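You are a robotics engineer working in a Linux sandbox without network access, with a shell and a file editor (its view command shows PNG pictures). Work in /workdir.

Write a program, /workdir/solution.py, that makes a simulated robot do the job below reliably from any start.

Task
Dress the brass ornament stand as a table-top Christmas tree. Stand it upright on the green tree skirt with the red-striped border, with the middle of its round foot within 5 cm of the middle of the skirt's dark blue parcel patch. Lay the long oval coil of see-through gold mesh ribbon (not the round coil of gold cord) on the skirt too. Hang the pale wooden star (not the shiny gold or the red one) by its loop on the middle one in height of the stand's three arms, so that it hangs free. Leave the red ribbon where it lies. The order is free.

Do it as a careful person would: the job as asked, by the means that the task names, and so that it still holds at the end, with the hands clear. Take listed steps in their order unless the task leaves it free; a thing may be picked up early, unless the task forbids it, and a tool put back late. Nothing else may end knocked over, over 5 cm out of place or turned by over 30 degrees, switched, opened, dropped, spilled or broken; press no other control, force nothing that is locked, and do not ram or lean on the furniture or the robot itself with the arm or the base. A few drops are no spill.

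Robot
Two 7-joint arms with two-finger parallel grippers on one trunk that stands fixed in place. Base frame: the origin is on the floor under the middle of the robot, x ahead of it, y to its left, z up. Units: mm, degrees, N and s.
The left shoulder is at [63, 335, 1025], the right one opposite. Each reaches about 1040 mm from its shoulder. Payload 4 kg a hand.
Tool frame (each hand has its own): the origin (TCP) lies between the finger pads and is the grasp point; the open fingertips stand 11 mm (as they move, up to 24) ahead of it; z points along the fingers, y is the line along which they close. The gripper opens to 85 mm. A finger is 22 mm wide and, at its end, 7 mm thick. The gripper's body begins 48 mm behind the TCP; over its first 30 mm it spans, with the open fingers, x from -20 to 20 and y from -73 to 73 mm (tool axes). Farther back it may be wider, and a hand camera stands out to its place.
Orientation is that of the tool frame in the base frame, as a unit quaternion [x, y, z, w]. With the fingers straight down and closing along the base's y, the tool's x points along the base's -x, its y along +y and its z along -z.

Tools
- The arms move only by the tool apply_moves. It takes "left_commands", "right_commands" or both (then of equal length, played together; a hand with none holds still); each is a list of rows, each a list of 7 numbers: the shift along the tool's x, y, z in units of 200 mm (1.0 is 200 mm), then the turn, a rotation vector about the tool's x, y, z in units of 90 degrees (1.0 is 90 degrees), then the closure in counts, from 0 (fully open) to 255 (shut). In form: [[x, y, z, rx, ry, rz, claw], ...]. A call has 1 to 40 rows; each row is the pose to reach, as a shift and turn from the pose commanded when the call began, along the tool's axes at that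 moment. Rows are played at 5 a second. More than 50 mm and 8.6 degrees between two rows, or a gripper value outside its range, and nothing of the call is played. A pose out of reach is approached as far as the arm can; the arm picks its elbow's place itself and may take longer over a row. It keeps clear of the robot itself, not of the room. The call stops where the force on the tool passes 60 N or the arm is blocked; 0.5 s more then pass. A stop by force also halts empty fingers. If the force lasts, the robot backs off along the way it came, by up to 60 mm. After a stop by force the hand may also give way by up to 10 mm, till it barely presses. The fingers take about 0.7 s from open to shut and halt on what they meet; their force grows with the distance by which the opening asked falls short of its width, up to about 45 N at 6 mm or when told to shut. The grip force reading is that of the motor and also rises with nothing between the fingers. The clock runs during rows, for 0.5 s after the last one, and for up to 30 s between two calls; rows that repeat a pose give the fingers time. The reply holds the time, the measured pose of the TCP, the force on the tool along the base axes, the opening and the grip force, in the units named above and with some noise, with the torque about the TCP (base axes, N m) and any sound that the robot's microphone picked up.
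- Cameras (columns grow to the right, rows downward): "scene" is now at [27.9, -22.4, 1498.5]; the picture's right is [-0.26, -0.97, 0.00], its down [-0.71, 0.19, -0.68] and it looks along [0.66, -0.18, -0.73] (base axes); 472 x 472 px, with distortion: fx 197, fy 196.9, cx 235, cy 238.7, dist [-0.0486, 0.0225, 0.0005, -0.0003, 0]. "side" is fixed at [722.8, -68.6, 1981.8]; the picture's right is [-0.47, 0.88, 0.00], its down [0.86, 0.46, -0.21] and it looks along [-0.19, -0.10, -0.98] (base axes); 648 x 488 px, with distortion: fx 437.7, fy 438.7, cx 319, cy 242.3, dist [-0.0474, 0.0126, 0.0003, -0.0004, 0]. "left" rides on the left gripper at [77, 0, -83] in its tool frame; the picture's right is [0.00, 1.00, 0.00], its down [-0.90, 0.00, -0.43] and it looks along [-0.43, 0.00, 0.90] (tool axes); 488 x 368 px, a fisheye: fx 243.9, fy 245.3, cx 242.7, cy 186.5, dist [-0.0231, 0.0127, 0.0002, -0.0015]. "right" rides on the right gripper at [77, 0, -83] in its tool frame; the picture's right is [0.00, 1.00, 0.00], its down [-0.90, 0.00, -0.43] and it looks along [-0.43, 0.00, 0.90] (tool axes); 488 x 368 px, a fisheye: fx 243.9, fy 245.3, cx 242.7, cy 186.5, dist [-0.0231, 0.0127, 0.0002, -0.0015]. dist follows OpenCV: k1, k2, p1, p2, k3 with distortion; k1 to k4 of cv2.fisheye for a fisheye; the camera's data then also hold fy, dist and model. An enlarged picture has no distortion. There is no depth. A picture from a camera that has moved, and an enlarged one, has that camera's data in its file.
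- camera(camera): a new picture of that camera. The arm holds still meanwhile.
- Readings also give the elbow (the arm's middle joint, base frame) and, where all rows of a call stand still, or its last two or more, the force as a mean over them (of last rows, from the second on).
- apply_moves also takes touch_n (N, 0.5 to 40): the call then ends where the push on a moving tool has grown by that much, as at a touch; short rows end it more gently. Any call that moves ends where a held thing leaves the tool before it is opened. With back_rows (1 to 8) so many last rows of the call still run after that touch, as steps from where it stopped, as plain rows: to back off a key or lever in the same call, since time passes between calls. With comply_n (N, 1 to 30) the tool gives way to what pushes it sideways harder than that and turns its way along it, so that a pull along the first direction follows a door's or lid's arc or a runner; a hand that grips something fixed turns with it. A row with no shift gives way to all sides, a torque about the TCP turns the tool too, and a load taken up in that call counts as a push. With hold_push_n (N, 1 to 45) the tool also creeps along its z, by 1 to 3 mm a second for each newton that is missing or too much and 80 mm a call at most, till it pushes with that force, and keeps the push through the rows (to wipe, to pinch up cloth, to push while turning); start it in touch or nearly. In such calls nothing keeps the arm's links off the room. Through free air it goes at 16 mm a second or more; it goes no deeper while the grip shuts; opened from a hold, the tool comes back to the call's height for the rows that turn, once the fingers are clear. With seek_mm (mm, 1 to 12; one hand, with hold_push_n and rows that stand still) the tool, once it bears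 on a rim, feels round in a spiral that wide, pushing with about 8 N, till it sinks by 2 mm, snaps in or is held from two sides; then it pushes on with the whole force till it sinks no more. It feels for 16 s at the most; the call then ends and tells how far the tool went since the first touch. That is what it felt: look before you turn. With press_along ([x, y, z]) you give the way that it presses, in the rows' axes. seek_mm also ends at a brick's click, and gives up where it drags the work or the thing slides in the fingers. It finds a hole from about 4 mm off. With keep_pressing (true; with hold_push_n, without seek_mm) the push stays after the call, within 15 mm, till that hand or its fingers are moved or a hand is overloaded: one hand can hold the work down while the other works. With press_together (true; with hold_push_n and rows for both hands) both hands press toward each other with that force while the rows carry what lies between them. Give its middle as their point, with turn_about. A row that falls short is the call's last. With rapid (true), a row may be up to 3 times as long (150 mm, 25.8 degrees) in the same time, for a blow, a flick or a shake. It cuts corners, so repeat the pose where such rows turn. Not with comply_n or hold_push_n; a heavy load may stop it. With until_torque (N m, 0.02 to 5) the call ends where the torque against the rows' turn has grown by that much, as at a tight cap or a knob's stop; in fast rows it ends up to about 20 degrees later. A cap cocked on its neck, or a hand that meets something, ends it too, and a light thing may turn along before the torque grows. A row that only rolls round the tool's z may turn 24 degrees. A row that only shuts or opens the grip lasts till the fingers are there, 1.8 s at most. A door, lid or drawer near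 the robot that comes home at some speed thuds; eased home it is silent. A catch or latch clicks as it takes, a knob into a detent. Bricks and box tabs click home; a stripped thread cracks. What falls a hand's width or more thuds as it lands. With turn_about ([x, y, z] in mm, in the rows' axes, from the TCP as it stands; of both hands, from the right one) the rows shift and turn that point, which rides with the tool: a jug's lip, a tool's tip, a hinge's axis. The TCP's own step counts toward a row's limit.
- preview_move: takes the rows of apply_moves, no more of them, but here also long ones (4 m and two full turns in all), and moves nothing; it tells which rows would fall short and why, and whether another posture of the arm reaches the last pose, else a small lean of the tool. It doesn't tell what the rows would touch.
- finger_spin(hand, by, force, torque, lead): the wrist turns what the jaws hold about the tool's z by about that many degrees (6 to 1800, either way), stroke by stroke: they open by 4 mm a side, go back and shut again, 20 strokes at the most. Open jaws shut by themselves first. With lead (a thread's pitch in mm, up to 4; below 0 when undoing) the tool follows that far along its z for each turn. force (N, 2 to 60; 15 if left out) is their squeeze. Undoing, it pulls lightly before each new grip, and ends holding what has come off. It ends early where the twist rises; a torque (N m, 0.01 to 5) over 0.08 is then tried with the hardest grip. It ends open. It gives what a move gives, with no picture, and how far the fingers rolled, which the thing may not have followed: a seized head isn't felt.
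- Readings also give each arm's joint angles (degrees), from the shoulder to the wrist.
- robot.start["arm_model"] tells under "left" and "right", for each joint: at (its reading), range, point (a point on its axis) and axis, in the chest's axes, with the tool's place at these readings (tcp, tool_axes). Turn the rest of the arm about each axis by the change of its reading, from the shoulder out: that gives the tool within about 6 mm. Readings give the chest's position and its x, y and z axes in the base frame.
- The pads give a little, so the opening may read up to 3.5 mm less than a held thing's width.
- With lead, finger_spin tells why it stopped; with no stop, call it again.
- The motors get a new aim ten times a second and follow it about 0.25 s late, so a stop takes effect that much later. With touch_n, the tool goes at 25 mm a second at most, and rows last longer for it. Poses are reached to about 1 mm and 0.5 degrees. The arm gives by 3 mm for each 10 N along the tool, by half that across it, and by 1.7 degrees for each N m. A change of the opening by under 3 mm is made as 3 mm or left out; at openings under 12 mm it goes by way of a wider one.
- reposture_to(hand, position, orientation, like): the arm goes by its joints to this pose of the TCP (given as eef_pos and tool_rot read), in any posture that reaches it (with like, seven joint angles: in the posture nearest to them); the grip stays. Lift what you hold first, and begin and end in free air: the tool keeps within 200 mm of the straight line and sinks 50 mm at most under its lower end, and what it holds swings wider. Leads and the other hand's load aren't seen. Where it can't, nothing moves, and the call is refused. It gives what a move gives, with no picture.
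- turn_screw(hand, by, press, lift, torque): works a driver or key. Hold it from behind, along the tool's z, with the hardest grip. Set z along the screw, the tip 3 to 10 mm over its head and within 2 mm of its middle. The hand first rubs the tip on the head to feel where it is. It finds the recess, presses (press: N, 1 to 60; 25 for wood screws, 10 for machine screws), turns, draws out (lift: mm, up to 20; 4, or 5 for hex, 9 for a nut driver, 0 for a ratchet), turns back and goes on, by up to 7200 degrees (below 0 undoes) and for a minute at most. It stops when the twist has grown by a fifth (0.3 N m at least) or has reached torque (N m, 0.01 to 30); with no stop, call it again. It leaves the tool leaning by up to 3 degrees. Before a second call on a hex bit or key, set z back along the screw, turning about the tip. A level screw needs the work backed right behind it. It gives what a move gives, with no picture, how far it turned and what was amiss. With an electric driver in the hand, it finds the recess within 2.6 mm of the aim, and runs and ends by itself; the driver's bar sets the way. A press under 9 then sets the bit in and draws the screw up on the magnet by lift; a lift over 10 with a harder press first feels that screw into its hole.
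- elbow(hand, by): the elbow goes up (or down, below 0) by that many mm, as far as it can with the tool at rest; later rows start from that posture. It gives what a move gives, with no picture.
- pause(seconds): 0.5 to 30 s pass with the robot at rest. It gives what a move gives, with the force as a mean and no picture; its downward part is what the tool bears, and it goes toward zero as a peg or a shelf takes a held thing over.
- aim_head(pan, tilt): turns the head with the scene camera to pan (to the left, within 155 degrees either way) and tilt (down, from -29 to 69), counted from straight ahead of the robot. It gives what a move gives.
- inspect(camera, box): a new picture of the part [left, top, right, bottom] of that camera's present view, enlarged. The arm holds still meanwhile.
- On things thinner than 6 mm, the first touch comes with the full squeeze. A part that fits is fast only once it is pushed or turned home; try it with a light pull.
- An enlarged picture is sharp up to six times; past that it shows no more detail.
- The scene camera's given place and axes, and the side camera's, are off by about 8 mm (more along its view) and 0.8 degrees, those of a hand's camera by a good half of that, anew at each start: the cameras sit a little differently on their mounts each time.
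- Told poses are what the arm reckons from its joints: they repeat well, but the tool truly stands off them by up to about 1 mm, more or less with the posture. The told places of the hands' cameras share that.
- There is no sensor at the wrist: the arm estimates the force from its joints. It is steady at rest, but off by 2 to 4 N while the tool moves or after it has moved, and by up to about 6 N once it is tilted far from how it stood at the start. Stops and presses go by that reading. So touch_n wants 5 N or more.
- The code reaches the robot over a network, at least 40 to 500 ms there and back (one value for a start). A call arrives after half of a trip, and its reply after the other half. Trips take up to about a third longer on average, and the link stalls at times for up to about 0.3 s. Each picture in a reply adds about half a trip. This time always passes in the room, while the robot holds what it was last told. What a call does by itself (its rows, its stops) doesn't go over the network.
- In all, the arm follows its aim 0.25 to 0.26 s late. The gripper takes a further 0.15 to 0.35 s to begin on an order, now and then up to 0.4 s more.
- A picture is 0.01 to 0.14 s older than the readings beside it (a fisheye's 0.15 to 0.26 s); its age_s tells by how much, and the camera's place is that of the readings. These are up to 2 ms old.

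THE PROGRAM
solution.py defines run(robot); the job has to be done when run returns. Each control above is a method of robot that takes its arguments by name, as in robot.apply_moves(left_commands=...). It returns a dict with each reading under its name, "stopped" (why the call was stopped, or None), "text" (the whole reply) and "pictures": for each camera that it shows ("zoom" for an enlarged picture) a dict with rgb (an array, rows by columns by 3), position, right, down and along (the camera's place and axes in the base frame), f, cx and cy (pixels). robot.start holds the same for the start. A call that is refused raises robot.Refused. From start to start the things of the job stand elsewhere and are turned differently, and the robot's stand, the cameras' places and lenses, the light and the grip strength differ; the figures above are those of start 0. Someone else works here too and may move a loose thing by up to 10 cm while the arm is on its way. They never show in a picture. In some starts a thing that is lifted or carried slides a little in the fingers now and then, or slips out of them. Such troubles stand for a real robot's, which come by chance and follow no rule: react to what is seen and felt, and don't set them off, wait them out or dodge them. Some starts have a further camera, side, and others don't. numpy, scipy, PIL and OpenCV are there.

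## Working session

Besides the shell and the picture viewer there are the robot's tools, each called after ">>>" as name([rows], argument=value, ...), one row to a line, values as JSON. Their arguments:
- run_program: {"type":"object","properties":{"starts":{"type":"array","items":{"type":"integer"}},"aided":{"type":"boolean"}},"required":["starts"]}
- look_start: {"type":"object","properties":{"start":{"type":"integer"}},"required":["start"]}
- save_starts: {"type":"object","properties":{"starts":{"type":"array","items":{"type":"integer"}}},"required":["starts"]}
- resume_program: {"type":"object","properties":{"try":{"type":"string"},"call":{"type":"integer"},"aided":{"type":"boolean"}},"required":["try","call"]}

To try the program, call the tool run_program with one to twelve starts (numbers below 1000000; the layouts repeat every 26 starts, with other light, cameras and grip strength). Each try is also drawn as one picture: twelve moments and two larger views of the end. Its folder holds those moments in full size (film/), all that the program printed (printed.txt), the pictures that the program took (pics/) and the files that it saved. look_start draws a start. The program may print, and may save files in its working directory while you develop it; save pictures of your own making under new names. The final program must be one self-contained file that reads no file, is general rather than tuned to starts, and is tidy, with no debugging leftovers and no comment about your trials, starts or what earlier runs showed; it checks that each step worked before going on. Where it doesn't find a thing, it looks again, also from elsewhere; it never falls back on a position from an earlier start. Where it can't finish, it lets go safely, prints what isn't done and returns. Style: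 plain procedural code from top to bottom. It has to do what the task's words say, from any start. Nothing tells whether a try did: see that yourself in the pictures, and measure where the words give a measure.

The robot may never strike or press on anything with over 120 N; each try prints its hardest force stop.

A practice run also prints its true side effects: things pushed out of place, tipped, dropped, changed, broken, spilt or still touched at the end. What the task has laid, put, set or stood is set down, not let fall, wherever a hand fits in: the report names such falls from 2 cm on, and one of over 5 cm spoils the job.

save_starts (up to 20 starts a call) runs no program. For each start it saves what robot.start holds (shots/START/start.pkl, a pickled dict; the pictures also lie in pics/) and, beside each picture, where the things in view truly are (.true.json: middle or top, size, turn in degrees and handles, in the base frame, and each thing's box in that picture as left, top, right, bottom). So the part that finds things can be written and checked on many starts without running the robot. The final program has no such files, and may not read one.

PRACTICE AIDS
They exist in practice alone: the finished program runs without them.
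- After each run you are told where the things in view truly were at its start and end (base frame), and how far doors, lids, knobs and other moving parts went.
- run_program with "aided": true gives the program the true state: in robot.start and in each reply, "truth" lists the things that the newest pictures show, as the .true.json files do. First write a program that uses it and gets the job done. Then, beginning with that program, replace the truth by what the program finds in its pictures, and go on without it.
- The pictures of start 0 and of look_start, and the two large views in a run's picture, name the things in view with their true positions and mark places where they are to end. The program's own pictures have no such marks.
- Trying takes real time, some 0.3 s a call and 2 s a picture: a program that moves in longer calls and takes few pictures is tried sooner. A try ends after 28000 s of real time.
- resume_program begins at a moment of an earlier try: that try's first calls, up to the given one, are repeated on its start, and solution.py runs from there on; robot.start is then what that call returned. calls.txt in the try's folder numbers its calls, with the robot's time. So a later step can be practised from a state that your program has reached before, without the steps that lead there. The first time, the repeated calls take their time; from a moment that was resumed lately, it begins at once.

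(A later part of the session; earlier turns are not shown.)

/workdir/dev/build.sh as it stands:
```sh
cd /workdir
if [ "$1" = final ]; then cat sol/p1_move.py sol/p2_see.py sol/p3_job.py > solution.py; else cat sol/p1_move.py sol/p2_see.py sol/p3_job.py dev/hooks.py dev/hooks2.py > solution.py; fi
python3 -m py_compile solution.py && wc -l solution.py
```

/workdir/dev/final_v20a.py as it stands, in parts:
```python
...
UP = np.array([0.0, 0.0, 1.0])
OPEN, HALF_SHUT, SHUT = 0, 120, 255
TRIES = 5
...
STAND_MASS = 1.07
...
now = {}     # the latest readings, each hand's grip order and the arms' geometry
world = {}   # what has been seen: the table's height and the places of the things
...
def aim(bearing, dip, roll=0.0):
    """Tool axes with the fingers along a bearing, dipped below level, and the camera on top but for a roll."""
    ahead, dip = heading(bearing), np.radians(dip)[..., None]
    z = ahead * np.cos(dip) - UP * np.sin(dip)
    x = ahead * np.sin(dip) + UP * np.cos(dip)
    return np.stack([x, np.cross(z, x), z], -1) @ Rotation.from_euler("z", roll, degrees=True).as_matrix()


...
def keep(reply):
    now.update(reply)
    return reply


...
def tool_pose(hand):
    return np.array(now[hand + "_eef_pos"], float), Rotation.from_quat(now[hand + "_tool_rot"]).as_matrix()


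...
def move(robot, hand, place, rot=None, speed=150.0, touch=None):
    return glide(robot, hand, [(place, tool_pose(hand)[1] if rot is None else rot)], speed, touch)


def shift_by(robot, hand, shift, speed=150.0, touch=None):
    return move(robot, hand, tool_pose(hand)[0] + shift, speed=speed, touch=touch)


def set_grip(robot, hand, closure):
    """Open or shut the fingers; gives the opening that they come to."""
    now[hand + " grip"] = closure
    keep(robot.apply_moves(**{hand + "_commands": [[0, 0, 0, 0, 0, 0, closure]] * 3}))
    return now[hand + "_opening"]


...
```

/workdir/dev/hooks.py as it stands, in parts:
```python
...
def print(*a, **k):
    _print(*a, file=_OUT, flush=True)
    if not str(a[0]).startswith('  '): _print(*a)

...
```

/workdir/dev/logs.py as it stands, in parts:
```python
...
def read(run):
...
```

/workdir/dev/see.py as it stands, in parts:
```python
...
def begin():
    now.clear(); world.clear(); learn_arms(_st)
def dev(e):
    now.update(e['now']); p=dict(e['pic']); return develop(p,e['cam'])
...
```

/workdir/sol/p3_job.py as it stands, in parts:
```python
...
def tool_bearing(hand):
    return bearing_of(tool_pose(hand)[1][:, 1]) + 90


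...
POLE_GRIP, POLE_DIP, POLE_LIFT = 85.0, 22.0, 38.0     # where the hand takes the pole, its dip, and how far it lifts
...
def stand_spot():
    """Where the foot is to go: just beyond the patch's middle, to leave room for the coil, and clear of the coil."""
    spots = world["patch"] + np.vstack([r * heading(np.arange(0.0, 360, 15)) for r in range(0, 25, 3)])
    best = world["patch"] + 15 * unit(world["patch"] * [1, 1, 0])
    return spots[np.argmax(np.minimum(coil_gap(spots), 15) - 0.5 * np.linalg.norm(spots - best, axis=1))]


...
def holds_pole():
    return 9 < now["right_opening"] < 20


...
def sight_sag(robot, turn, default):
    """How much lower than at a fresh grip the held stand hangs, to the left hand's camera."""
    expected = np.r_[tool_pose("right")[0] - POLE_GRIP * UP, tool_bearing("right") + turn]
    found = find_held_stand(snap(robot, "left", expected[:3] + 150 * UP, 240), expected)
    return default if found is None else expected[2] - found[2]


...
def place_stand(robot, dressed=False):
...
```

```bash
cd /workdir && for s in 198 199 201; do echo "=== $s"; sed -n '/> pick_star/,/< hang_star/p' runs/065_start$s/trace.txt | grep -v 'find_held\|repost' | cut -c1-190 | head -34; done
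```

```text
=== 198
  > pick_star [] 
    @ find_star [ 381.2 -131.6  761.2  270.3    0.     0. ] 1.12 ok err [ 1.2 -1.6  1.2  0.3]
   #133 t234 apply_ r p[377, -132, 817] q[35, 29, 4, 119, -4, 32, -99] F[-1.3, -0.2, 1.3] o84.8/0  
    @ find_star [ 381.3 -131.6  761.   270.3    0.     0. ] 1.01 ok err [ 1.3 -1.6  1.   0.3]
   #135 t236 apply_ r p[378, -133, 796] q[34, 32, 4, 119, -5, 29, -99] F[-0.5, 0.6, 0.6] o84.8/0  
   #136 t240 apply_ r p[378, -133, 771] q[34, 36, 4, 120, -5, 24, -98] F[-1.2, 0.0, 0.2] o85.1/0 stopped in row 18 (right hand): the force on the tool changed by as much as was asked; the co
   #137 t241 apply_ r p[378, -133, 775] q[34, 35, 4, 120, -5, 25, -98] F[-1.1, 0.5, -1.5] o84.8/0  
   #138 t243 apply_ r p[378, -133, 775] q[34, 35, 4, 120, -5, 25, -98] F[-1.1, 0.6, -1.5] o76.2/38  
      ## TRUE 139 wooden star ornament [381.0, -153.0, 764.0] -> [381.0, -152.0, 861.0] 180.0 91
   #139 t246 apply_ r p[377, -132, 872] q[36, 22, 6, 115, -4, 42, -100] F[-1.3, 1.8, -1.2] o76.2/37  
  < pick_star (18.0, 90.0) t246
  > thread_star True 
      ## TRUE 140 wooden star ornament [381.0, -152.0, 861.0] -> [587.0, -265.0, 909.0] -137.0 68
      ## TRUE 141 wooden star ornament [587.0, -265.0, 909.0] -> [649.0, -287.0, 951.0] -88.0 49
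      ## TRUE 142 wooden star ornament [649.0, -287.0, 951.0] -> [693.0, -122.0, 956.0] -46.0 34
      ## TRUE 143 wooden star ornament [693.0, -122.0, 956.0] -> [637.0, -48.0, 985.0] -10.0 7
  > thread_loop True 
    @ find_arms [656.6 106.1 771.9 260.5] 0.57 ok err [-0.1 -1.9  1.9  0.5]
      ## TRUE 146 wooden star ornament [637.0, -48.0, 985.0] -> [634.0, -20.0, 997.0] -11.0 7
   #146 t262 apply_ r p[634, -23, 984] q[2, 54, 4, 90, 83, -82, -18] F[-1.7, -1.0, -0.8] o75.5/38  
      ## TRUE 149 wooden star ornament [634.0, -20.0, 997.0] -> [644.0, 34.0, 997.0] -11.0 7
   #149 t266 apply_ r p[644, 30, 984] q[7, 56, 2, 88, 80, -78, -18] F[-2.2, -0.8, -1.5] o75.5/38  
  < thread_loop 3.833695846963735 t266
      ## TRUE 152 wooden star ornament [644.0, 34.0, 997.0] -> [644.0, 34.0, 979.0] -11.0 7
   #152 t268 apply_ r p[644, 30, 966] q[7, 58, 1, 87, 79, -78, -16] F[-0.5, 1.9, 1.7] o75.5/37  
      ## TRUE 153 wooden star ornament [644.0, 34.0, 979.0] -> [645.0, 39.0, 978.0] -10.0 0
   #153 t270 apply_ r p[644, 30, 966] q[7, 58, 1, 87, 79, -78, -16] F[0.3, 1.7, -0.9] o85.1/0  
   #154 t274 apply_ r p[626, -78, 967] q[-3, 56, 5, 92, 87, -87, -14] F[-1.4, 1.9, -1.1] o85.1/0  
  < thread_star True t274
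  > star_hangs 
    @ find_hung_star [ 7.3  1.5 73.5  0.9] 0.73 ok err 
  < star_hangs True t274
  < hang_star True t274
=== 199
  > pick_star [] 
    @ find_star [479.7 -80.2 760.5 270.5   0.    0. ] 0.94 ok err [-0.3 -0.2  0.5  0.5]
   #130 t201 apply_ r p[476, -81, 816] q[32, 39, 1, 97, -1, 44, -101] F[-2.6, -0.3, 1.8] o84.7/0  
    @ find_star [480.  -80.6 761.1 270.6   0.    0. ] 0.88 ok err [ 0.  -0.6  1.1  0.6]
   #132 t203 apply_ r p[476, -82, 796] q[32, 41, 1, 97, -1, 42, -101] F[0.4, -1.1, 2.0] o84.7/0  
   #133 t207 apply_ r p[477, -82, 771] q[32, 44, 2, 98, -2, 38, -101] F[0.1, 0.9, 0.3] o85.3/0 stopped in row 19 (right hand): the force on the tool changed by as much as was asked; the comm
   #134 t208 apply_ r p[477, -82, 775] q[32, 43, 2, 98, -2, 39, -101] F[-2.0, -1.5, 0.7] o85.3/0  
   #135 t210 apply_ r p[477, -82, 775] q[32, 43, 2, 98, -2, 39, -101] F[-1.8, -1.5, 1.2] o76.2/27  
      ## TRUE 136 wooden star ornament [481.0, -103.0, 764.0] -> [480.0, -104.0, 860.0] -180.0 90
   #136 t213 apply_ r p[476, -82, 872] q[32, 34, 2, 94, -2, 52, -100] F[1.2, -1.4, -1.2] o76.2/26  
  < pick_star (18.0, 90.0) t213
  > thread_star True 
      ## TRUE 137 wooden star ornament [480.0, -104.0, 860.0] -> [728.0, -171.0, 892.0] -158.0 80
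      ## TRUE 138 wooden star ornament [728.0, -171.0, 892.0] -> [831.0, -150.0, 957.0] -110.0 65
      ## TRUE 139 wooden star ornament [831.0, -150.0, 957.0] -> [769.0, -98.0, 962.0] -64.0 56
      ## TRUE 140 wooden star ornament [769.0, -98.0, 962.0] -> [582.0, -116.0, 951.0] -33.0 66
      ## TRUE 141 wooden star ornament [582.0, -116.0, 951.0] -> [761.0, -3.0, 973.0] -5.0 11
  > thread_loop True 
    @ find_arms [752.1 157.1 770.3 265.8] 0.47 ok err [-0.6  1.6  0.3 -0.2]
      ## TRUE 144 wooden star ornament [761.0, -3.0, 974.0] -> [737.0, 29.0, 996.0] -8.0 11
   #144 t229 apply_ r p[725, 26, 996] q[5, 65, 2, 59, 88, -81, -38] F[-3.8, -1.1, -1.1] o63.6/27  
      ## TRUE 147 wooden star ornament [737.0, 29.0, 997.0] -> [741.0, 84.0, 998.0] -7.0 11
   #147 t233 apply_ r p[729, 81, 997] q[9, 67, 1, 55, 87, -77, -40] F[-1.4, -1.3, -0.4] o63.6/27  
  < thread_loop 4.710157714583431 t233
      ## TRUE 150 wooden star ornament [741.0, 84.0, 997.0] -> [741.0, 84.0, 980.0] -7.0 11
   #150 t236 apply_ r p[729, 81, 979] q[9, 68, 1, 55, 86, -77, -39] F[-1.4, -1.4, 1.3] o63.6/26  
      ## TRUE 151 wooden star ornament [741.0, 84.0, 980.0] -> [748.0, 88.0, 978.0] -10.0 0
   #151 t237 apply_ r p[729, 81, 978] q[9, 69, 1, 55, 86, -77, -39] F[-2.5, -1.7, -1.4] o85.3/0  
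   #152 t240 apply_ r p[721, -28, 978] q[0, 66, 3, 60, 90, -85, -36] F[-1.3, -1.0, -1.5] o85.3/0  
  < thread_star True t240
  > star_hangs 
    @ find_hung_star [ 3.1  0.6 65.2 -2.2] 0.48 ok err 
  < star_hangs True t240
  < hang_star True t240
=== 201
  > pick_star [] 
    @ find_star [480.1 -79.9 759.2 270.3   0.    0. ] 0.92 ok err [ 0.1  0.1 -0.8  0.3]
   #120 t190 apply_ r p[476, -82, 815] q[32, 39, 2, 97, -2, 44, -101] F[1.3, 0.4, 1.8] o85.3/0  
    @ find_star [480.6 -80.3 760.  270.6   0.    0. ] 0.99 ok err [ 0.6 -0.3 -0.   0.6]
   #122 t192 apply_ r p[477, -81, 796] q[32, 41, 2, 97, -2, 42, -100] F[0.5, -0.9, 1.4] o85.3/0  
   #123 t196 apply_ r p[478, -82, 771] q[32, 44, 2, 98, -2, 38, -100] F[0.5, 0.2, 1.4] o85.3/0 stopped in row 18 (right hand): the force on the tool changed by as much as was asked; the comm
   #124 t197 apply_ r p[477, -82, 776] q[32, 43, 2, 98, -2, 39, -100] F[1.1, -0.5, 0.3] o85.3/0  
   #125 t199 apply_ r p[477, -82, 776] q[32, 43, 2, 98, -2, 39, -100] F[0.7, -0.6, 1.2] o76.0/24  
      ## TRUE 126 wooden star ornament [481.0, -103.0, 764.0] -> [480.0, -103.0, 859.0] -180.0 90
   #126 t202 apply_ r p[476, -81, 870] q[33, 34, 3, 93, -2, 52, -101] F[0.0, 0.6, 0.3] o76.0/24  
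  < pick_star (18.0, 90.0) t202
  > thread_star True 
      ## TRUE 127 wooden star ornament [480.0, -103.0, 859.0] -> [696.0, -247.0, 928.0] -142.0 66
      ## TRUE 128 wooden star ornament [696.0, -247.0, 928.0] -> [776.0, -291.0, 1000.0] -96.0 41
      ## TRUE 129 wooden star ornament [776.0, -291.0, 1000.0] -> [816.0, -94.0, 991.0] -52.0 27
      ## TRUE 130 wooden star ornament [816.0, -94.0, 991.0] -> [721.0, 12.0, 996.0] -13.0 5
  > thread_loop True 
    @ find_arms [753.6 157.1 771.  256.4] 0.48 ok err [-0.8 -1.9  1.   0.4]
      ## TRUE 133 wooden star ornament [721.0, 12.0, 996.0] -> [723.0, 34.0, 997.0] -14.0 5
   #133 t215 apply_ r p[723, 19, 976] q[8, 61, 5, 74, 77, -76, -28] F[0.7, 0.8, -0.8] o76.0/24  
      ## TRUE 136 wooden star ornament [723.0, 34.0, 996.0] -> [736.0, 87.0, 996.0] -13.0 5
   #136 t219 apply_ r p[737, 73, 974] q[12, 64, 4, 67, 75, -72, -30] F[0.9, 1.1, -0.1] o76.0/24  
  < thread_loop 2.4969446353553053 t219
      ## TRUE 139 wooden star ornament [736.0, 87.0, 995.0] -> [736.0, 87.0, 980.0] -13.0 5
   #139 t222 apply_ r p[737, 73, 959] q[11, 66, 4, 67, 75, -72, -28] F[0.8, 1.6, -1.2] o76.0/23  
      ## TRUE 140 wooden star ornament [736.0, 87.0, 980.0] -> [738.0, 90.0, 978.0] -12.0 0
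   #140 t224 apply_ r p[737, 72, 959] q[11, 66, 4, 67, 75, -72, -28] F[0.9, 2.3, -0.5] o84.8/0  
   #141 t227 apply_ r p[711, -35, 959] q[3, 62, 6, 77, 80, -82, -24] F[0.8, 1.9, 0.7] o84.8/0  
  < thread_star True t227
  > star_hangs 
    @ find_hung_star [ 7.2  1.7 74.6  0.6] 0.96 ok err 
  < star_hangs True t227
  < hang_star True t227
```

```bash
cd /workdir && for f in dev/k7.py dev/k8.py dev/probe.py; do echo "=== $f"; cat $f | head -50; done; cat runs/056_start198/trace.txt | cut -c1-200 | head -30; ls runs/056_start198 runs/052_start198; head -30 dev/see.py
```

```text
=== dev/k7.py
exec(open('/workdir/dev/see.py').read()); exec(open('/workdir/sol/p3_job.py').read())
import json
def load(run,n,cam):
    f=glob.glob('%s/pics/%s_*.png'%(run,n))[0]; p=json.load(open(f[:-3]+'json')); p['rgb']=np.array(Image.open(f).convert('RGB'))
    for k in ('position','right','down','along'): p[k]=np.array(p[k],float)
    return p
for probe,pics in (('053',('058','059')),('054',('062','063')),('055',('065','066'))):
    d=pickle.load(open('runs/%s_start198/probe.pkl'%probe,'rb')); begin(); now.update(d['start'])
    P=[develop(load('runs/051_start198',n,'left'),'left') for n in pics]
    st=[t for t in d['reply']['truth'] if t['name']=='brass ornament stand'][0]
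    if probe=='053': turn=wrap(st['yaw']+115)-tool_bearing('right')
    exp=np.r_[tool_pose('right')[0]-POLE_GRIP*UP,tool_bearing('right')+turn]
    f=find_held_stand(P,exp); print(probe,'exp',exp,'found',f,'%.2f'%LAST[0],'true z',st['foot_top_z'],st['tilt'])
    print(d['start']['text'] if probe=='054' else '')
=== dev/k8.py
exec(open('/workdir/dev/see.py').read()); exec(open('/workdir/sol/p3_job.py').read())
L=read('runs/052_start199'); begin()
e=[e for e in L if 'pick_star' in e['tag']][0]
world.update(e['world']); now.update(e['now']); print(world['star'],world['stand'],world['table'])
home=world['star'][:3].copy()
now['right_joint angles']=[39.9,55.4,2.3,54.1,21.8,57.,-63.7]
class R:
    class Refused(Exception): pass
    def reposture_to(s,hand,position,like,orientation):
        print('   to',np.round(position),np.round(like),np.round(orientation,2)); return {hand+'_joint angles':like,hand+'_eef_pos':position,hand+'_tool_rot':orientation,'stopped':None,'right_opening':76}
for turn in (126.,-126.,162.,-162.):
    now['right_joint angles']=[39.9,55.4,2.3,54.1,21.8,57.,-63.7]
    poses=[grasp_pose(np.r_[home+80*UP,b,0,0],(turn,65.),0) for b in range(0,360,30)]
    print(turn,go_to(R(),'right',*map(np.array,zip(*poses)),carrying=True))
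=== dev/probe.py
def run(robot):
    s = robot.start
    print({k: s[k] for k in s if k.startswith('right_') and 'joint' not in k and 'elbow' not in k}, s.get('stopped'), [l for l in s['text'].split('\n') if l.split(':')[0] not in s and 'allow' not in l])
    r = robot.camera(camera='right')
    print([(t['centre'], t.get('yaw'), t.get('tilt'), t.get('foot_top_z')) for t in r.get('truth', []) if t['name'] == 'wooden star ornament'])
runs/052_start198:
calls.txt
film
film.png
log.pkl
pics
printed.txt
solution.py
trace.txt

runs/056_start198:
calls.txt
film
film.png
pics
printed.txt
solution.py
import sys; sys.path.insert(0,'/workdir/dev')
exec(open('/workdir/sol/p1_move.py').read()); exec(open('/workdir/sol/p2_see.py').read())
from logs import *
import glob, pickle, time
np.set_printoptions(precision=1, suppress=True, linewidth=220)
_src=open('/workdir/dev/core.py').read()
exec(_src[_src.index('def true_stand'):])
_st=pickle.load(open('/workdir/shots/0/start.pkl','rb'))
def begin():
    now.clear(); world.clear(); learn_arms(_st)
def dev(e):
    now.update(e['now']); p=dict(e['pic']); return develop(p,e['cam'])
def err(a,b):
    if a is None: return None
    d=np.array(a); d[:4]-=b; d[3]=wrap(d[3]); return d
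def f2(s): return ' '.join('%.2f'%v for v in np.ravel(s))

LAST=[0]
def accepted(poses,scores,least):
    LAST[0]=scores[0]; return poses[0]cat: runs/056_start198/trace.txt: No such file or directory
```

```bash
cd /workdir && cat > dev/k9.py <<'E'
exec(open('/workdir/dev/see.py').read()); exec(open('/workdir/sol/p3_job.py').read())
L=read('runs/065_start198'); begin()
for e in L:
    if 'carry_stand' in e['tag'] and 'sight_sag' in e['tag']: break
    dev(e)
W={k:(None if v is None else np.array(v).tolist()) for k,v in e['world'].items()}
cams={h:now[h+' camera'].tolist() for h in ('left','right')}
am={h:{k:v.tolist() for k,v in now[h+' arm'].items()} for h in ('left','right')}
open('dev/res198.py','w').write('''
_W=%r
_C=%r
_A=%r
def _run(robot):
    now.clear(); world.clear(); keep(robot.start)
    for h in ('left','right'):
        now[h+' arm']={k:np.array(v) for k,v in _A[h].items()}; now[h+' camera']=np.array(_C[h])
    world.update({k:(None if v is None else np.array(v)) for k,v in _W.items()}); world['table']=float(world['table'])
    now['left grip']=OPEN; now['right grip']=SHUT
    spot=stand_spot(); turn=world['stand'][3]-TAKE
    here=tool_pose('right')[0]
    global POLE_LIFT
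    now['right_contact_force']=[0,0,0.7]
    _F=now['right_contact_force']
    start=np.r_[here,tool_bearing('right')]; end=np.r_[spot[:2],here[2],LEAVE]
    legs = int(max(np.linalg.norm(end[:3] - start[:3]) / 35, abs(end[3] - start[3]) / 25)) + 1
    stops, zero, slide = list(np.linspace(start, end, legs + 1)[1:]), sight_sag(robot, turn, 0.0), 0.0
    borne = 0.7 / 2 - 9.81 * STAND_MASS / 3
    def guide():
        nonlocal slide
        for _ in range(legs + 3 * TRIES):
            here = tool_pose("right")[0]
            if here[2] < start[2] + slide - 9:
                if not move(robot, "right", np.r_[here[:2], start[2] + slide], speed=70):
                    return
            elif not stops or now["right_contact_force"][2] > borne:
                return
            elif move(robot, "right", stops[0][:3] + slide * UP, aim(stops[0][3], POLE_DIP), speed=35, touch=7):
                stops.pop(0)
            if not holds_pole():
                return
            slide = max(sight_sag(robot, turn, zero + slide) - zero, 0)
    guide()
    shift_by(robot, "right", -(POLE_LIFT + 25) * UP, speed=15, touch=7)
    world["stand"] = np.r_[tool_pose("right")[0][:2], spot[2], tool_bearing("right") + turn]
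    set_grip(robot, "right", OPEN)
    if tool_pose("right")[0][2] > spot[2] + POLE_GRIP + 15:
        move(robot, "right", world["stand"][:3] + POLE_GRIP * UP, speed=40, touch=7)
    back = 150 - np.linalg.norm((world["stand"][:3] - tool_pose("right")[0])[:2])
    shift_by(robot, "right", -max(back, 1) * aim(tool_bearing("right"), 10.0)[:, 2], speed=90)
    print(place_stand(robot))
''' % (W,cams,am))
now.update(e['now']); world.update(e['world']); print('take',tool_bearing('right'),world['stand'])
e=[e for e in L if 'carry_stand' in e['tag'] and 'sight_sag' in e['tag'] and e['n']<87][-1]; now.update(e['now']); print('leave',tool_bearing('right'))
E
python3 dev/k9.py; sed -n '/> carry_stand/,/< carry_stand/p' runs/052_start198/trace.txt | cut -c1-170 | head -64
```

```text
take 63.76396789628875 [ 634.5 -398.2  763.9   10.1]
leave -6.457718048057274
  > carry_stand [] 
   #25 t64 repost r p[629, -466, 1341] q[1, 0, 2, 88, 45, 35, -46] F[-1.5, 2.4, -0.1] o85.1/0  
   #26 t66 repost r p[713, -632, 1368] q[-33, 14, -9, 83, 55, -2, -39] F[0.1, 2.1, -1.1] o85.1/0  
   #27 t69 repost r p[670, -780, 1312] q[-57, 28, -8, 78, 76, -41, -45] F[0.5, 1.5, -0.6] o85.1/0  
   #28 t72 repost r p[490, -843, 1183] q[-81, 42, -8, 73, 96, -79, -49] F[1.8, 1.5, -0.6] o85.1/0  
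   #29 t75 repost r p[573, -531, 868] q[-57, 65, -14, 71, 131, -83, -45] F[1.8, -1.0, 2.2] o85.1/0  
    @ find_post [ 633.4 -398.6  763.9   10.1] 0.70 ok err [-1.8 -1.8  3.9  1.1]
   #31 t77 apply_ r p[602, -460, 862] q[-51, 63, -15, 79, 127, -74, -42] F[-0.3, 1.3, -0.7] o85.1/0  
    @ find_post [ 634.2 -398.4  763.9   10.1] 0.59 ok err [-0.9 -1.6  3.9  1.1]
   #33 t82 apply_ r p[634, -399, 849] q[-46, 64, -18, 82, 123, -67, -41] F[-2.5, -1.1, -1.7] o85.1/0  
   #34 t84 apply_ r p[634, -399, 849] q[-46, 64, -18, 82, 123, -67, -41] F[-2.8, -1.3, -1.4] o11.5/38  
    @ find_held_stand [ 629.5 -400.6  765.7    9.6] 0.79 ok err [-5.7 -3.8  5.7  0.6]
    @@ sag -1.5 true 4.2
   #37 t87 apply_ r p[635, -398, 886] q[-46, 60, -19, 82, 124, -68, -45] F[-0.1, 0.4, -0.1] o11.5/38  
    @ find_held_stand [ 630.1 -399.5  765.7    9.9] 0.79 ok err [-5.4 -3.6  5.7 -0.1]
    @@ sag 35.3 true 41.0
      ## TRUE 40 brass ornament stand [640.0, -379.0, 952.0] -> [639.0, -381.0, 957.0] -105.0 0
   #40 t90 apply_ r p[634, -399, 925] q[-46, 56, -18, 83, 124, -70, -48] F[0.8, 0.1, -10.0] o11.5/37  
    @ find_held_stand [ 629.1 -400.9  769.6    9.6] 0.88 ok err [-5.4 -3.   5.6 -0.4]
    @@ sag 70.7 true 76.3
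      ## TRUE 43 brass ornament stand [639.0, -381.0, 957.0] -> [639.0, -382.0, 989.0] -105.0 0
   #43 t93 apply_ r p[634, -399, 958] q[-46, 52, -18, 82, 123, -72, -51] F[0.1, 1.7, -8.1] o11.5/38  
    @ find_held_stand [ 629.3 -400.9  802.     9.7] 0.84 ok err [-5.2 -3.   6.  -0.3]
    @@ sag 70.8 true 76.8
      ## TRUE 46 brass ornament stand [639.0, -381.0, 989.0] -> [641.0, -347.0, 990.0] -110.0 1
   #46 t96 apply_ r p[635, -364, 959] q[-46, 49, -21, 92, 117, -63, -47] F[-0.4, 0.7, -9.6] o11.5/38  
    @ find_held_stand [ 630.  -366.   803.6    4.4] 0.74 ok err [-5.  -2.6  6.6 -0.6]
    @@ sag 70.0 true 76.6
      ## TRUE 49 brass ornament stand [641.0, -347.0, 991.0] -> [644.0, -314.0, 990.0] -114.0 0
   #49 t98 apply_ r p[637, -331, 959] q[-45, 46, -23, 100, 109, -55, -42] F[-0.2, -1.3, -8.7] o11.5/38  
    @ find_held_stand [ 632.2 -332.9  803.5   -0.2] 0.80 ok err [-5.7 -1.9  6.5 -1.2]
    @@ sag 70.5 true 77.0
      ## TRUE 52 brass ornament stand [645.0, -315.0, 990.0] -> [648.0, -282.0, 990.0] -119.0 0
   #52 t100 apply_ r p[639, -298, 959] q[-43, 44, -26, 108, 97, -47, -35] F[0.5, 1.1, -8.2] o11.5/38  
    @ find_held_stand [ 634.4 -299.6  802.9   -4.7] 0.86 ok err [-5.1 -2.3  5.9 -0.7]
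    @@ sag 70.9 true 76.8
      ## TRUE 55 brass ornament stand [648.0, -282.0, 990.0] -> [650.0, -248.0, 991.0] -124.0 0
   #55 t103 apply_ r p[640, -263, 959] q[-41, 43, -31, 114, 83, -40, -24] F[1.0, -0.5, -9.6] o11.5/38  
    @ find_held_stand [ 636.4 -265.1  803.5   -8.8] 0.76 ok err [-3.8 -2.6  5.5  0.2]
    @@ sag 70.7 true 76.2
      ## TRUE 58 brass ornament stand [650.0, -248.0, 991.0] -> [652.0, -216.0, 991.0] -129.0 0
   #58 t105 apply_ r p[642, -231, 959] q[-35, 41, -30, 120, 62, -39, -11] F[-1.9, 0.3, -8.6] o11.5/38  
    @ find_held_stand [ 637.4 -232.5  803.9  -13.8] 0.60 ok err [-4.6 -2.9  6.9  0.2]
    @@ sag 70.3 true 77.2
      ## TRUE 61 brass ornament stand [653.0, -216.0, 991.0] -> [655.0, -182.0, 990.0] -133.0 0
   #61 t108 apply_ r p[643, -195, 959] q[-25, 39, -27, 124, 43, -42, -1] F[-1.2, 0.3, -8.5] o11.5/38  
    @ find_held_stand [ 638.3 -197.1  803.   -17.7] 0.63 ok err [-4.7 -2.3  6.   0.3]
    @@ sag 70.7 true 76.7
      ## TRUE 64 brass ornament stand [655.0, -182.0, 990.0] -> [658.0, -150.0, 991.0] -138.0 0
   #64 t110 apply_ r p[645, -162, 959] q[-14, 37, -24, 126, 25, -45, 6] F[0.7, -1.2, -9.3] o11.5/38  
    @ find_held_stand [ 640.8 -164.5  802.9  -22.7] 0.63 ok err [-4.2 -2.8  4.9  0.3]
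    @@ sag 71.5 true 76.4
      ## TRUE 67 brass ornament stand [658.0, -150.0, 991.0] -> [661.0, -118.0, 992.0] -142.0 0
   #67 t112 apply_ r p[647, -129, 961] q[-3, 36, -21, 126, 9, -47, 10] F[0.6, 0.6, -9.3] o11.5/38  
    @ find_held_stand [ 642.7 -130.8  803.4  -26.8] 0.71 ok err [-4.5 -2.   5.4  0.2]
    @@ sag 72.3 true 77.7
      ## TRUE 70 brass ornament stand [661.0, -118.0, 992.0] -> [662.0, -85.0, 991.0] -148.0 0
   #70 t115 apply_ r p[648, -95, 960] q[9, 36, -18, 125, -8, -49, 15] F[-0.2, -0.3, -8.3] o11.5/38  
    @ find_held_stand [643.9 -97.1 802.7 -31.8] 0.69 ok err [-3.3 -2.9  4.7  1.2]
    @@ sag 72.1 true 76.8
      ## TRUE 73 brass ornament stand [662.0, -85.0, 991.0] -> [664.0, -52.0, 992.0] -152.0 0
   #73 t117 apply_ r p[649, -61, 961] q[18, 37, -16, 122, -22, -50, 19] F[-0.7, 1.3, -9.1] o11.5/38  
    @ find_held_stand [645.1 -63.2 803.6 -35.3] 0.66 ok err [-3.5 -3.   4.6  1.7]
    @@ sag 72.1 true 76.7
```

```bash
cd /workdir && bash dev/build.sh >/dev/null && (echo "TAKE=63.76; LEAVE=-6.46"; cat dev/res198.py) >> solution.py && python3 -m py_compile solution.py
```

```text
(no output)
```

>>> resume_program(try="051_start198", call=46, aided=true)

```text
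start 198: the program ran to its end; ended at 208 s after 77 calls; force stops 0; side effects: none; picture: runs/066_start198/film.png
truly, at the start (base frame, mm): brass ornament stand middle [640.0, -380.0, 952.0], turned -106.0 degrees; tree skirt middle [676.0, 15.0, 766.0], its own corners [[529.0, -136.0, 771.0], [530.0, -136.0, 776.0], [529.0, -136.0, 762.0], [529.0, -136.0, 767.0]], 26% lying open; gold wired mesh ribbon middle [658.0, 331.0, 792.0], its own corners [[520.0, 325.0, 760.0], [520.0, 325.0, 823.0], [681.0, 392.0, 823.0], [681.0, 392.0, 760.0]], 14% lying open; wooden star ornament middle [380.0, -153.0, 764.0], turned 180.0 degrees; middle arm of the stand top [704.0, -386.0, 1022.0], turned 99.0 degrees
truly, at the end (base frame, mm): brass ornament stand middle [671.0, 101.0, 962.0], turned 152.0 degrees; tree skirt middle [676.0, 15.0, 766.0], its own corners [[529.0, -136.0, 771.0], [530.0, -136.0, 776.0], [529.0, -136.0, 762.0], [529.0, -136.0, 767.0]], 26% lying open; gold wired mesh ribbon middle [658.0, 331.0, 792.0], its own corners [[520.0, 325.0, 760.0], [520.0, 325.0, 823.0], [681.0, 392.0, 823.0], [681.0, 392.0, 760.0]], 14% lying open; wooden star ornament middle [380.0, -153.0, 764.0], turned 180.0 degrees; middle arm of the stand top [651.0, 39.0, 1032.0], turned -3.0 degrees; gold cord garland middle [464.0, 597.0, 765.0]; red ribbon middle [596.0, 431.0, 762.0], its own corners [[825.0, 462.0, 767.0], [825.0, 399.0, 767.0], [363.0, 399.0, 762.0], [363.0, 462.0, 762.0]], 38% lying open; pine cone ornament middle [375.0, 780.0, 810.0], turned -90.0 degrees; pine cone ornament middle [450.0, 780.0, 810.0], turned -90.0 degrees; banded green bauble middle [668.0, 525.0, 798.0], turned -135.0 degrees; matte green bauble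 middle [668.0, 596.0, 798.0], turned -135.0 degrees; silver bell ornament middle [525.0, 780.0, 806.0], turned -90.0 degrees
truly, parts that move: right back drawer slides from 0 (shut) to 320 (open) mm: 0 at the start, 0 to 0 on the way, 0 at the end; middle back drawer slides from 0 (shut) to 320 (open) mm: 0 at the start, 0 to 0 on the way, 0 at the end
True
cpu 10 s
```

```bash
cd /workdir && cut -c1-200 runs/066_start198/trace.txt | head -90
```

```text
    @ find_held_stand [ 632.5 -332.2  802.3   -0.9] 0.62 ok err [-5.1 -2.4  6.3 -0.9]
    @@ sag -1.4 true 4.9
      ## TRUE 3 brass ornament stand [645.0, -314.0, 989.0] -> [645.0, -314.0, 953.0] -115.0 0
   #3 t99 apply_ r p[637, -330, 849] q[-45, 60, -24, 100, 106, -49, -28] F[-1.6, 0.0, -7.0] o11.5/38 stopped in row 20 (right hand): the force on the tool changed by as much as was asked; the commande
   #4 t101 apply_ r p[637, -330, 850] q[-45, 60, -24, 100, 106, -49, -28] F[-1.6, 2.1, 0.2] o85.1/0  
   #5 t105 apply_ r p[550, -450, 875] q[-58, 55, -17, 100, 119, -65, -32] F[0.0, 2.8, 0.5] o85.1/0  
  > place_stand 
  > locate right stand 
   #6 t109 repost r p[405, -465, 1221] q[-64, -3, -3, 98, 130, -88, -85] F[0.2, 1.2, -1.7] o85.1/0  
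    @ find_stand [ 643.2 -325.6  756.6    1.2] 0.58 ok err [ 5.6  4.2 -3.4  1.2]
  < locate True t109
  > carry_stand [] 
   #10 t114 repost r p[520, -517, 1099] q[-50, 31, 5, 85, 121, -92, -61] F[-0.5, 2.1, 0.8] o85.1/0  
   #11 t116 repost r p[594, -465, 868] q[-37, 64, 12, 72, 114, -96, -36] F[-1.0, 0.2, 2.7] o85.1/0  
    @ find_post [ 637.8 -331.   764.     1.2] 0.72 ok err [ 0.2 -1.2  4.   1.2]
   #13 t119 apply_ r p[614, -396, 860] q[-31, 62, 10, 79, 110, -89, -35] F[-0.6, -0.5, -0.5] o85.1/0  
    @ find_post [ 637.7 -329.7  764.1    1.2] 0.49 ok err [0.1 0.1 4.1 1.2]
   #15 t123 apply_ r p[638, -330, 849] q[-25, 62, 8, 83, 106, -83, -34] F[-0.6, -0.2, 1.0] o85.1/0  
   #16 t126 apply_ r p[638, -330, 849] q[-25, 62, 8, 83, 106, -83, -34] F[-1.4, 0.4, 1.8] o11.5/38  
    @ find_held_stand [ 633.5 -332.3  765.4   -1.3] 0.62 ok err [-4.2 -2.4  5.4 -1.3]
    @@ sag -1.4 true 4.0
      ## TRUE 19 brass ornament stand [645.0, -314.0, 952.0] -> [646.0, -313.0, 961.0] -115.0 0
   #19 t128 apply_ r p[638, -330, 886] q[-25, 58, 8, 84, 107, -84, -37] F[-0.2, 1.6, -9.9] o11.5/38  
    @ find_held_stand [ 634.2 -331.9  773.7   -0.9] 0.65 ok err [-4.4 -3.   5.7 -0.9]
    @@ sag 27.6 true 33.3
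      ## TRUE 22 brass ornament stand [646.0, -313.0, 961.0] -> [646.0, -313.0, 992.0] -115.0 0
   #22 t131 apply_ r p[638, -330, 917] q[-25, 55, 8, 84, 107, -85, -40] F[-1.7, 1.6, -9.8] o11.5/38  
    @ find_held_stand [ 634.4 -332.1  803.8   -0.9] 0.64 ok err [-4.2 -3.2  5.8 -0.9]
    @@ sag 28.2 true 34.0
      ## TRUE 25 brass ornament stand [646.0, -313.0, 991.0] -> [649.0, -280.0, 986.0] -123.0 0
   #25 t134 apply_ r p[639, -296, 917] q[-22, 51, 7, 95, 100, -76, -36] F[-0.3, -0.1, -9.9] o11.5/38  
    @ find_held_stand [ 635.5 -297.3  799.2   -8.4] 0.50 ok err [-5.  -2.6  7.2 -0.4]
    @@ sag 32.5 true 39.7
      ## TRUE 28 brass ornament stand [650.0, -280.0, 986.0] -> [653.0, -248.0, 991.0] -130.0 1
   #28 t137 apply_ r p[641, -263, 921] q[-19, 47, 5, 104, 90, -69, -31] F[0.2, 0.8, -9.8] o11.5/38  
    @ find_held_stand [ 637.5 -264.3  803.4   -8. ] 0.42 ok err [-4.2 -2.9  6.4  7. ]
    @@ sag 32.6 true 39.0
      ## TRUE 31 brass ornament stand [653.0, -248.0, 990.0] -> [656.0, -216.0, 990.0] -137.0 0
   #31 t141 apply_ r p[642, -229, 920] q[-15, 44, 3, 114, 76, -63, -24] F[-0.2, -0.2, -8.2] o11.5/38  
    @ find_held_stand [ 638.6 -230.7  802.9  -15.9] 0.57 ok err [-4.6 -2.8  5.9  6.1]
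    @@ sag 32.6 true 38.5
      ## TRUE 34 brass ornament stand [656.0, -216.0, 990.0] -> [659.0, -183.0, 991.0] -144.0 0
   #34 t144 apply_ r p[643, -195, 921] q[-8, 42, 2, 120, 59, -59, -17] F[0.3, 0.4, -8.9] o11.5/38  
    @ find_held_stand [ 640.4 -196.1  804.4  -27.1] 0.44 ok err [-3.5 -2.9  7.4  1.9]
    @@ sag 31.9 true 39.3
      ## TRUE 37 brass ornament stand [658.0, -183.0, 991.0] -> [661.0, -152.0, 986.0] -152.0 0
   #37 t147 apply_ r p[645, -161, 920] q[1, 41, 1, 125, 40, -58, -10] F[0.1, -0.1, -9.9] o11.5/38  
    @ find_held_stand [ 642.  -162.6  798.3  -34.9] 0.50 ok err [-3.5 -2.4  5.3  2.1]
    @@ sag 36.5 true 41.8
      ## TRUE 40 brass ornament stand [661.0, -152.0, 986.0] -> [664.0, -121.0, 992.0] -159.0 1
   #40 t150 apply_ r p[646, -128, 926] q[12, 40, 1, 127, 20, -56, -5] F[-0.3, 1.1, -9.7] o11.5/38  
    @ find_held_stand [ 643.6 -129.9  803.9  -41.9] 0.45 ok err [-4.  -2.6  5.9  2.1]
    @@ sag 36.9 true 42.8
      ## TRUE 43 brass ornament stand [664.0, -121.0, 992.0] -> [665.0, -89.0, 991.0] -166.0 1
   #43 t154 apply_ r p[647, -94, 925] q[23, 40, 2, 126, 0, -54, -2] F[0.2, -0.3, -10.2] o11.5/38  
    @ find_held_stand [644.7 -95.2 803.8 -48.9] 0.56 ok err [-3.3 -1.9  5.8  2.1]
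    @@ sag 36.2 true 42.0
      ## TRUE 46 brass ornament stand [665.0, -89.0, 992.0] -> [668.0, -58.0, 991.0] -173.0 0
   #46 t157 apply_ r p[649, -61, 924] q[35, 41, 4, 122, -20, -52, 4] F[-0.2, 0.0, -10.8] o11.5/38  
    @ find_held_stand [646.9 -62.2 803.  -54.3] 0.65 ok err [-2.7 -2.1  5.   3.7]
    @@ sag 36.2 true 41.2
      ## TRUE 49 brass ornament stand [667.0, -58.0, 991.0] -> [669.0, -27.0, 991.0] -180.0 1
   #49 t160 apply_ r p[650, -27, 925] q[45, 43, 7, 115, -40, -47, 11] F[-0.2, -0.3, -10.5] o11.5/38  
    @ find_held_stand [649.  -28.2 802.7 -62. ] 0.51 ok err [-3.5 -1.2  5.7  3. ]
    @@ sag 37.1 true 42.8
      ## TRUE 52 brass ornament stand [670.0, -27.0, 991.0] -> [670.0, 5.0, 992.0] 173.0 1
   #52 t163 apply_ r p[651, 6, 926] q[54, 46, 10, 106, -61, -45, 23] F[-0.4, -0.9, -10.0] o11.5/38  
    @ find_held_stand [650.3   5.8 802.7 -70. ] 0.47 ok err [-3.3 -2.3  5.7  2. ]
    @@ sag 37.8 true 43.5
      ## TRUE 55 brass ornament stand [671.0, 6.0, 992.0] -> [672.0, 36.0, 993.0] 166.0 0
   #55 t167 apply_ r p[654, 40, 926] q[58, 50, 10, 94, -82, -49, 37] F[-0.1, -1.2, -10.8] o11.5/38  
    @ find_held_stand [651.3  38.7 803.8 -77.2] 0.69 ok err [-2.7 -1.6  4.8  1.8]
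    @@ sag 37.4 true 42.2
      ## TRUE 58 brass ornament stand [671.0, 36.0, 993.0] -> [672.0, 68.0, 992.0] 159.0 1
   #58 t170 apply_ r p[654, 74, 926] q[60, 55, 7, 80, -97, -56, 50] F[-0.3, -0.4, -9.6] o11.5/38  
    @ find_held_stand [652.2  72.2 803.3 -84.5] 0.70 ok err [-3.4 -2.1  5.3  1.5]
    @@ sag 37.5 true 42.8
      ## TRUE 61 brass ornament stand [672.0, 68.0, 992.0] -> [672.0, 99.0, 992.0] 152.0 1
   #61 t173 apply_ r p[655, 108, 926] q[61, 62, 4, 63, -106, -67, 61] F[0.6, 1.0, -9.3] o11.5/38  
    @ find_held_stand [653.4 106.2 803.2 -91.7] 0.69 ok err [-3.2 -1.   5.2  1.3]
    @@ sag 37.9 true 43.1
      ## TRUE 64 brass ornament stand [672.0, 99.0, 992.0] -> [671.0, 100.0, 963.0] 152.0 0
   #64 t178 apply_ r p[655, 108, 896] q[61, 65, 6, 63, -106, -66, 58] F[-1.4, 2.8, -6.5] o11.5/38 stopped in row 19 (right hand): the force on the tool changed by as much as was asked; the commanded p
   #65 t181 apply_ r p[656, 108, 897] q[61, 65, 6, 62, -106, -66, 58] F[-0.1, 2.1, -1.9] o85.1/0  
   #66 t184 apply_ r p[655, 107, 860] q[61, 68, 6, 62, -105, -65, 54] F[-0.5, 1.4, -0.9] o85.1/0  
   #67 t185 apply_ r p[655, 107, 860] q[61, 68, 6, 62, -106, -65, 54] F[0.0, 0.7, -1.8] o85.1/0  
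   #68 t188 apply_ r p[518, 160, 886] q[74, 65, 3, 66, -111, -77, 52] F[2.0, -0.4, -1.5] o85.1/0  
  < carry_stand None t188
  > locate right stand 
   #69 t192 repost r p[700, -12, 1411] q[50, 32, 0, 52, -92, -68, 44] F[0.0, 0.8, -1.3] o85.1/0  
```

```bash
cd /workdir && sed -i "/now\['right_contact_force'\]=\[0,0,0.7\]/d;/_F=now/d" dev/res198.py && bash dev/build.sh >/dev/null && (echo "TAKE=63.76; LEAVE=-6.46"; cat dev/res198.py) >> solution.py && python3 -m py_compile solution.py
```

```text
(no output)
```

>>> resume_program(try="051_start198", call=46, aided=true)

```text
start 198: the program ran to its end; ended at 201 s after 71 calls; force stops 0; side effects: none; picture: runs/067_start198/film.png
truly, at the start (base frame, mm): brass ornament stand middle [640.0, -380.0, 952.0], turned -106.0 degrees; tree skirt middle [676.0, 15.0, 766.0], its own corners [[529.0, -136.0, 771.0], [530.0, -136.0, 776.0], [529.0, -136.0, 762.0], [529.0, -136.0, 767.0]], 26% lying open; gold wired mesh ribbon middle [658.0, 331.0, 792.0], its own corners [[520.0, 325.0, 760.0], [520.0, 325.0, 823.0], [681.0, 392.0, 823.0], [681.0, 392.0, 760.0]], 14% lying open; wooden star ornament middle [380.0, -153.0, 764.0], turned 180.0 degrees; middle arm of the stand top [704.0, -386.0, 1022.0], turned 99.0 degrees
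truly, at the end (base frame, mm): brass ornament stand middle [673.0, 99.0, 962.0], turned 154.0 degrees; tree skirt middle [676.0, 16.0, 766.0], its own corners [[529.0, -136.0, 771.0], [530.0, -135.0, 776.0], [529.0, -136.0, 762.0], [529.0, -136.0, 767.0]], 26% lying open; gold wired mesh ribbon middle [658.0, 331.0, 792.0], its own corners [[520.0, 325.0, 760.0], [520.0, 325.0, 823.0], [681.0, 392.0, 823.0], [681.0, 392.0, 760.0]], 14% lying open; wooden star ornament middle [380.0, -153.0, 764.0], turned 180.0 degrees; middle arm of the stand top [656.0, 37.0, 1032.0], turned -1.0 degrees; gold cord garland middle [464.0, 597.0, 765.0]; red ribbon middle [596.0, 431.0, 762.0], its own corners [[825.0, 462.0, 767.0], [825.0, 399.0, 767.0], [363.0, 399.0, 762.0], [363.0, 462.0, 762.0]], 38% lying open; pine cone ornament middle [375.0, 780.0, 810.0], turned -90.0 degrees; pine cone ornament middle [450.0, 780.0, 810.0], turned -90.0 degrees; banded green bauble middle [668.0, 525.0, 798.0], turned -135.0 degrees; matte green bauble middle [668.0, 596.0, 798.0], turned -135.0 degrees; silver bell ornament middle [525.0, 780.0, 806.0], turned -90.0 degrees
truly, parts that move: right back drawer slides from 0 (shut) to 320 (open) mm: 0 at the start, 0 to 0 on the way, 0 at the end; middle back drawer slides from 0 (shut) to 320 (open) mm: 0 at the start, 0 to 0 on the way, 0 at the end
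True
cpu 14 s
```

```bash
cd /workdir && cut -c1-200 runs/067_start198/trace.txt | head -50
```

```text
    @ find_held_stand [ 632.5 -332.2  802.3   -0.9] 0.62 ok err [-5.1 -2.4  6.3 -0.9]
    @@ sag -1.4 true 4.9
      ## TRUE 3 brass ornament stand [645.0, -314.0, 989.0] -> [639.0, -298.0, 961.0] -120.0 6
   #3 t97 apply_ r p[638, -302, 888] q[-45, 55, -29, 108, 96, -44, -23] F[-0.8, 1.3, 0.9] o12.5/0 stopped in row 8 (right hand): the force on the tool changed by as much as was asked; the commanded po
    @ find_held_stand [ 629.4 -305.3  776.3   -0.5] 0.16 REJECTED err [ 1.2  6.8 16.3  4.5]
    @@ sag -1.4 true 43.5
   #6 t99 apply_ r p[638, -302, 888] q[-45, 54, -29, 108, 95, -43, -23] F[-0.5, 1.4, 1.7] o11.2/38 stopped in row 6 (right hand): the force on the tool changed by as much as was asked; the commanded p
   #7 t102 apply_ r p[638, -302, 887] q[-45, 54, -29, 108, 94, -43, -23] F[-0.2, 0.8, 0.0] o85.1/0  
   #8 t104 apply_ r p[638, -302, 860] q[-45, 58, -28, 108, 93, -43, -18] F[-0.3, 2.0, 0.7] o85.1/0  
   #9 t107 apply_ r p[542, -415, 886] q[-60, 52, -20, 111, 111, -57, -25] F[0.3, 2.6, -0.2] o85.1/0  
  > place_stand 
  > locate right stand 
   #10 t110 repost r p[510, -470, 1062] q[-60, 24, -11, 104, 120, -73, -55] F[0.6, -0.3, -1.6] o85.1/0  
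   #11 t113 repost r p[413, -447, 1221] q[-63, -3, -5, 97, 130, -88, -86] F[-0.3, 0.8, -1.3] o85.1/0  
    @ find_stand [ 642.8 -295.6  767.8  355.1    5.2   -2.9] 0.54 ok err [11.6 19.6  8.8  0.1]
  < locate True t113
  > carry_stand [] 
   #15 t123 repost r p[577, -427, 879] q[-36, 57, 11, 90, 110, -87, -30] F[0.7, 0.0, -0.4] o85.1/0  
    @ find_post [ 638.7 -300.3  772.5  355.1    5.2   -2.9] 0.78 ok err [ 7.5 14.9 13.5  0.1]
   #17 t125 apply_ r p[603, -370, 862] q[-33, 61, 6, 92, 104, -84, -26] F[-1.2, -0.4, 0.1] o85.1/0  
    @ find_post [ 638.7 -300.7  772.5  355.1    5.2   -2.9] 0.61 ok err [ 7.5 14.5 13.5  0.1]
   #19 t130 apply_ r p[635, -309, 857] q[-27, 61, 3, 93, 98, -79, -26] F[0.3, -0.2, -0.5] o85.1/0  
   #20 t132 apply_ r p[635, -309, 857] q[-27, 61, 3, 93, 98, -79, -26] F[-1.0, 2.0, -0.2] o11.5/38  
    @ find_held_stand [ 626.  -312.8  774.1  352.5] 0.16 REJECTED err [-5.   2.2 15.1 -1.5]
    @@ sag 0.0 true 12.7
      ## TRUE 23 brass ornament stand [640.0, -300.0, 960.0] -> [640.0, -300.0, 1000.0] -121.0 6
   #23 t135 apply_ r p[635, -309, 896] q[-27, 57, 3, 94, 99, -79, -29] F[-1.3, 0.5, -10.4] o11.5/38  
    @ find_held_stand [ 623.  -314.2  812.6  352.9] 0.20 REJECTED err [-8.   0.8 13.6 -1.1]
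    @@ sag 0.0 true 12.2
      ## TRUE 26 brass ornament stand [640.0, -300.0, 999.0] -> [654.0, -249.0, 997.0] -128.0 0
   #26 t138 apply_ r p[641, -266, 895] q[-21, 50, 3, 105, 89, -68, -28] F[-0.6, 1.5, -9.3] o11.5/38  
    @ find_held_stand [ 638.9 -267.   809.4  347.3] 0.57 ok err [-4.3 -4.2  5.4  0.3]
    @@ sag 0.9 true 6.3
      ## TRUE 29 brass ornament stand [654.0, -249.0, 997.0] -> [655.0, -216.0, 998.0] -134.0 0
   #29 t142 apply_ r p[641, -233, 896] q[-17, 47, 1, 113, 76, -62, -20] F[0.9, -0.9, -8.0] o11.5/38  
    @ find_held_stand [ 638.9 -233.5  810.5  346.3] 0.55 ok err [-3.9 -3.9  5.5  5.3]
    @@ sag 0.5 true 6.0
      ## TRUE 32 brass ornament stand [655.0, -217.0, 998.0] -> [660.0, -186.0, 998.0] -142.0 0
   #32 t145 apply_ r p[643, -199, 896] q[-11, 46, -2, 120, 57, -59, -12] F[0.6, -0.4, -10.0] o11.5/38  
    @ find_held_stand [ 642.3 -199.6  809.4  334.7] 0.53 ok err [-3.9 -2.8  4.4  1.7]
    @@ sag 1.8 true 6.2
      ## TRUE 35 brass ornament stand [660.0, -186.0, 998.0] -> [662.0, -152.0, 999.0] -149.0 1
   #35 t148 apply_ r p[644, -164, 897] q[-2, 45, -2, 125, 38, -59, -5] F[0.1, 1.2, -9.2] o11.5/38  
    @ find_held_stand [ 643.5 -164.2  810.7  328. ] 0.47 ok err [-3.5 -3.2  5.7  2. ]
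    @@ sag 1.1 true 6.8
      ## TRUE 38 brass ornament stand [662.0, -152.0, 999.0] -> [665.0, -122.0, 999.0] -156.0 0
   #38 t151 apply_ r p[646, -131, 897] q[8, 45, -3, 127, 18, -60, 0] F[-1.0, -0.2, -9.6] o11.5/38  
    @ find_held_stand [ 645.8 -131.5  811.5  320.9] 0.55 ok err [-4.2 -2.4  6.5  1.9]
    @@ sag 0.3 true 6.8
      ## TRUE 41 brass ornament stand [666.0, -122.0, 999.0] -> [668.0, -90.0, 998.0] -163.0 1
```

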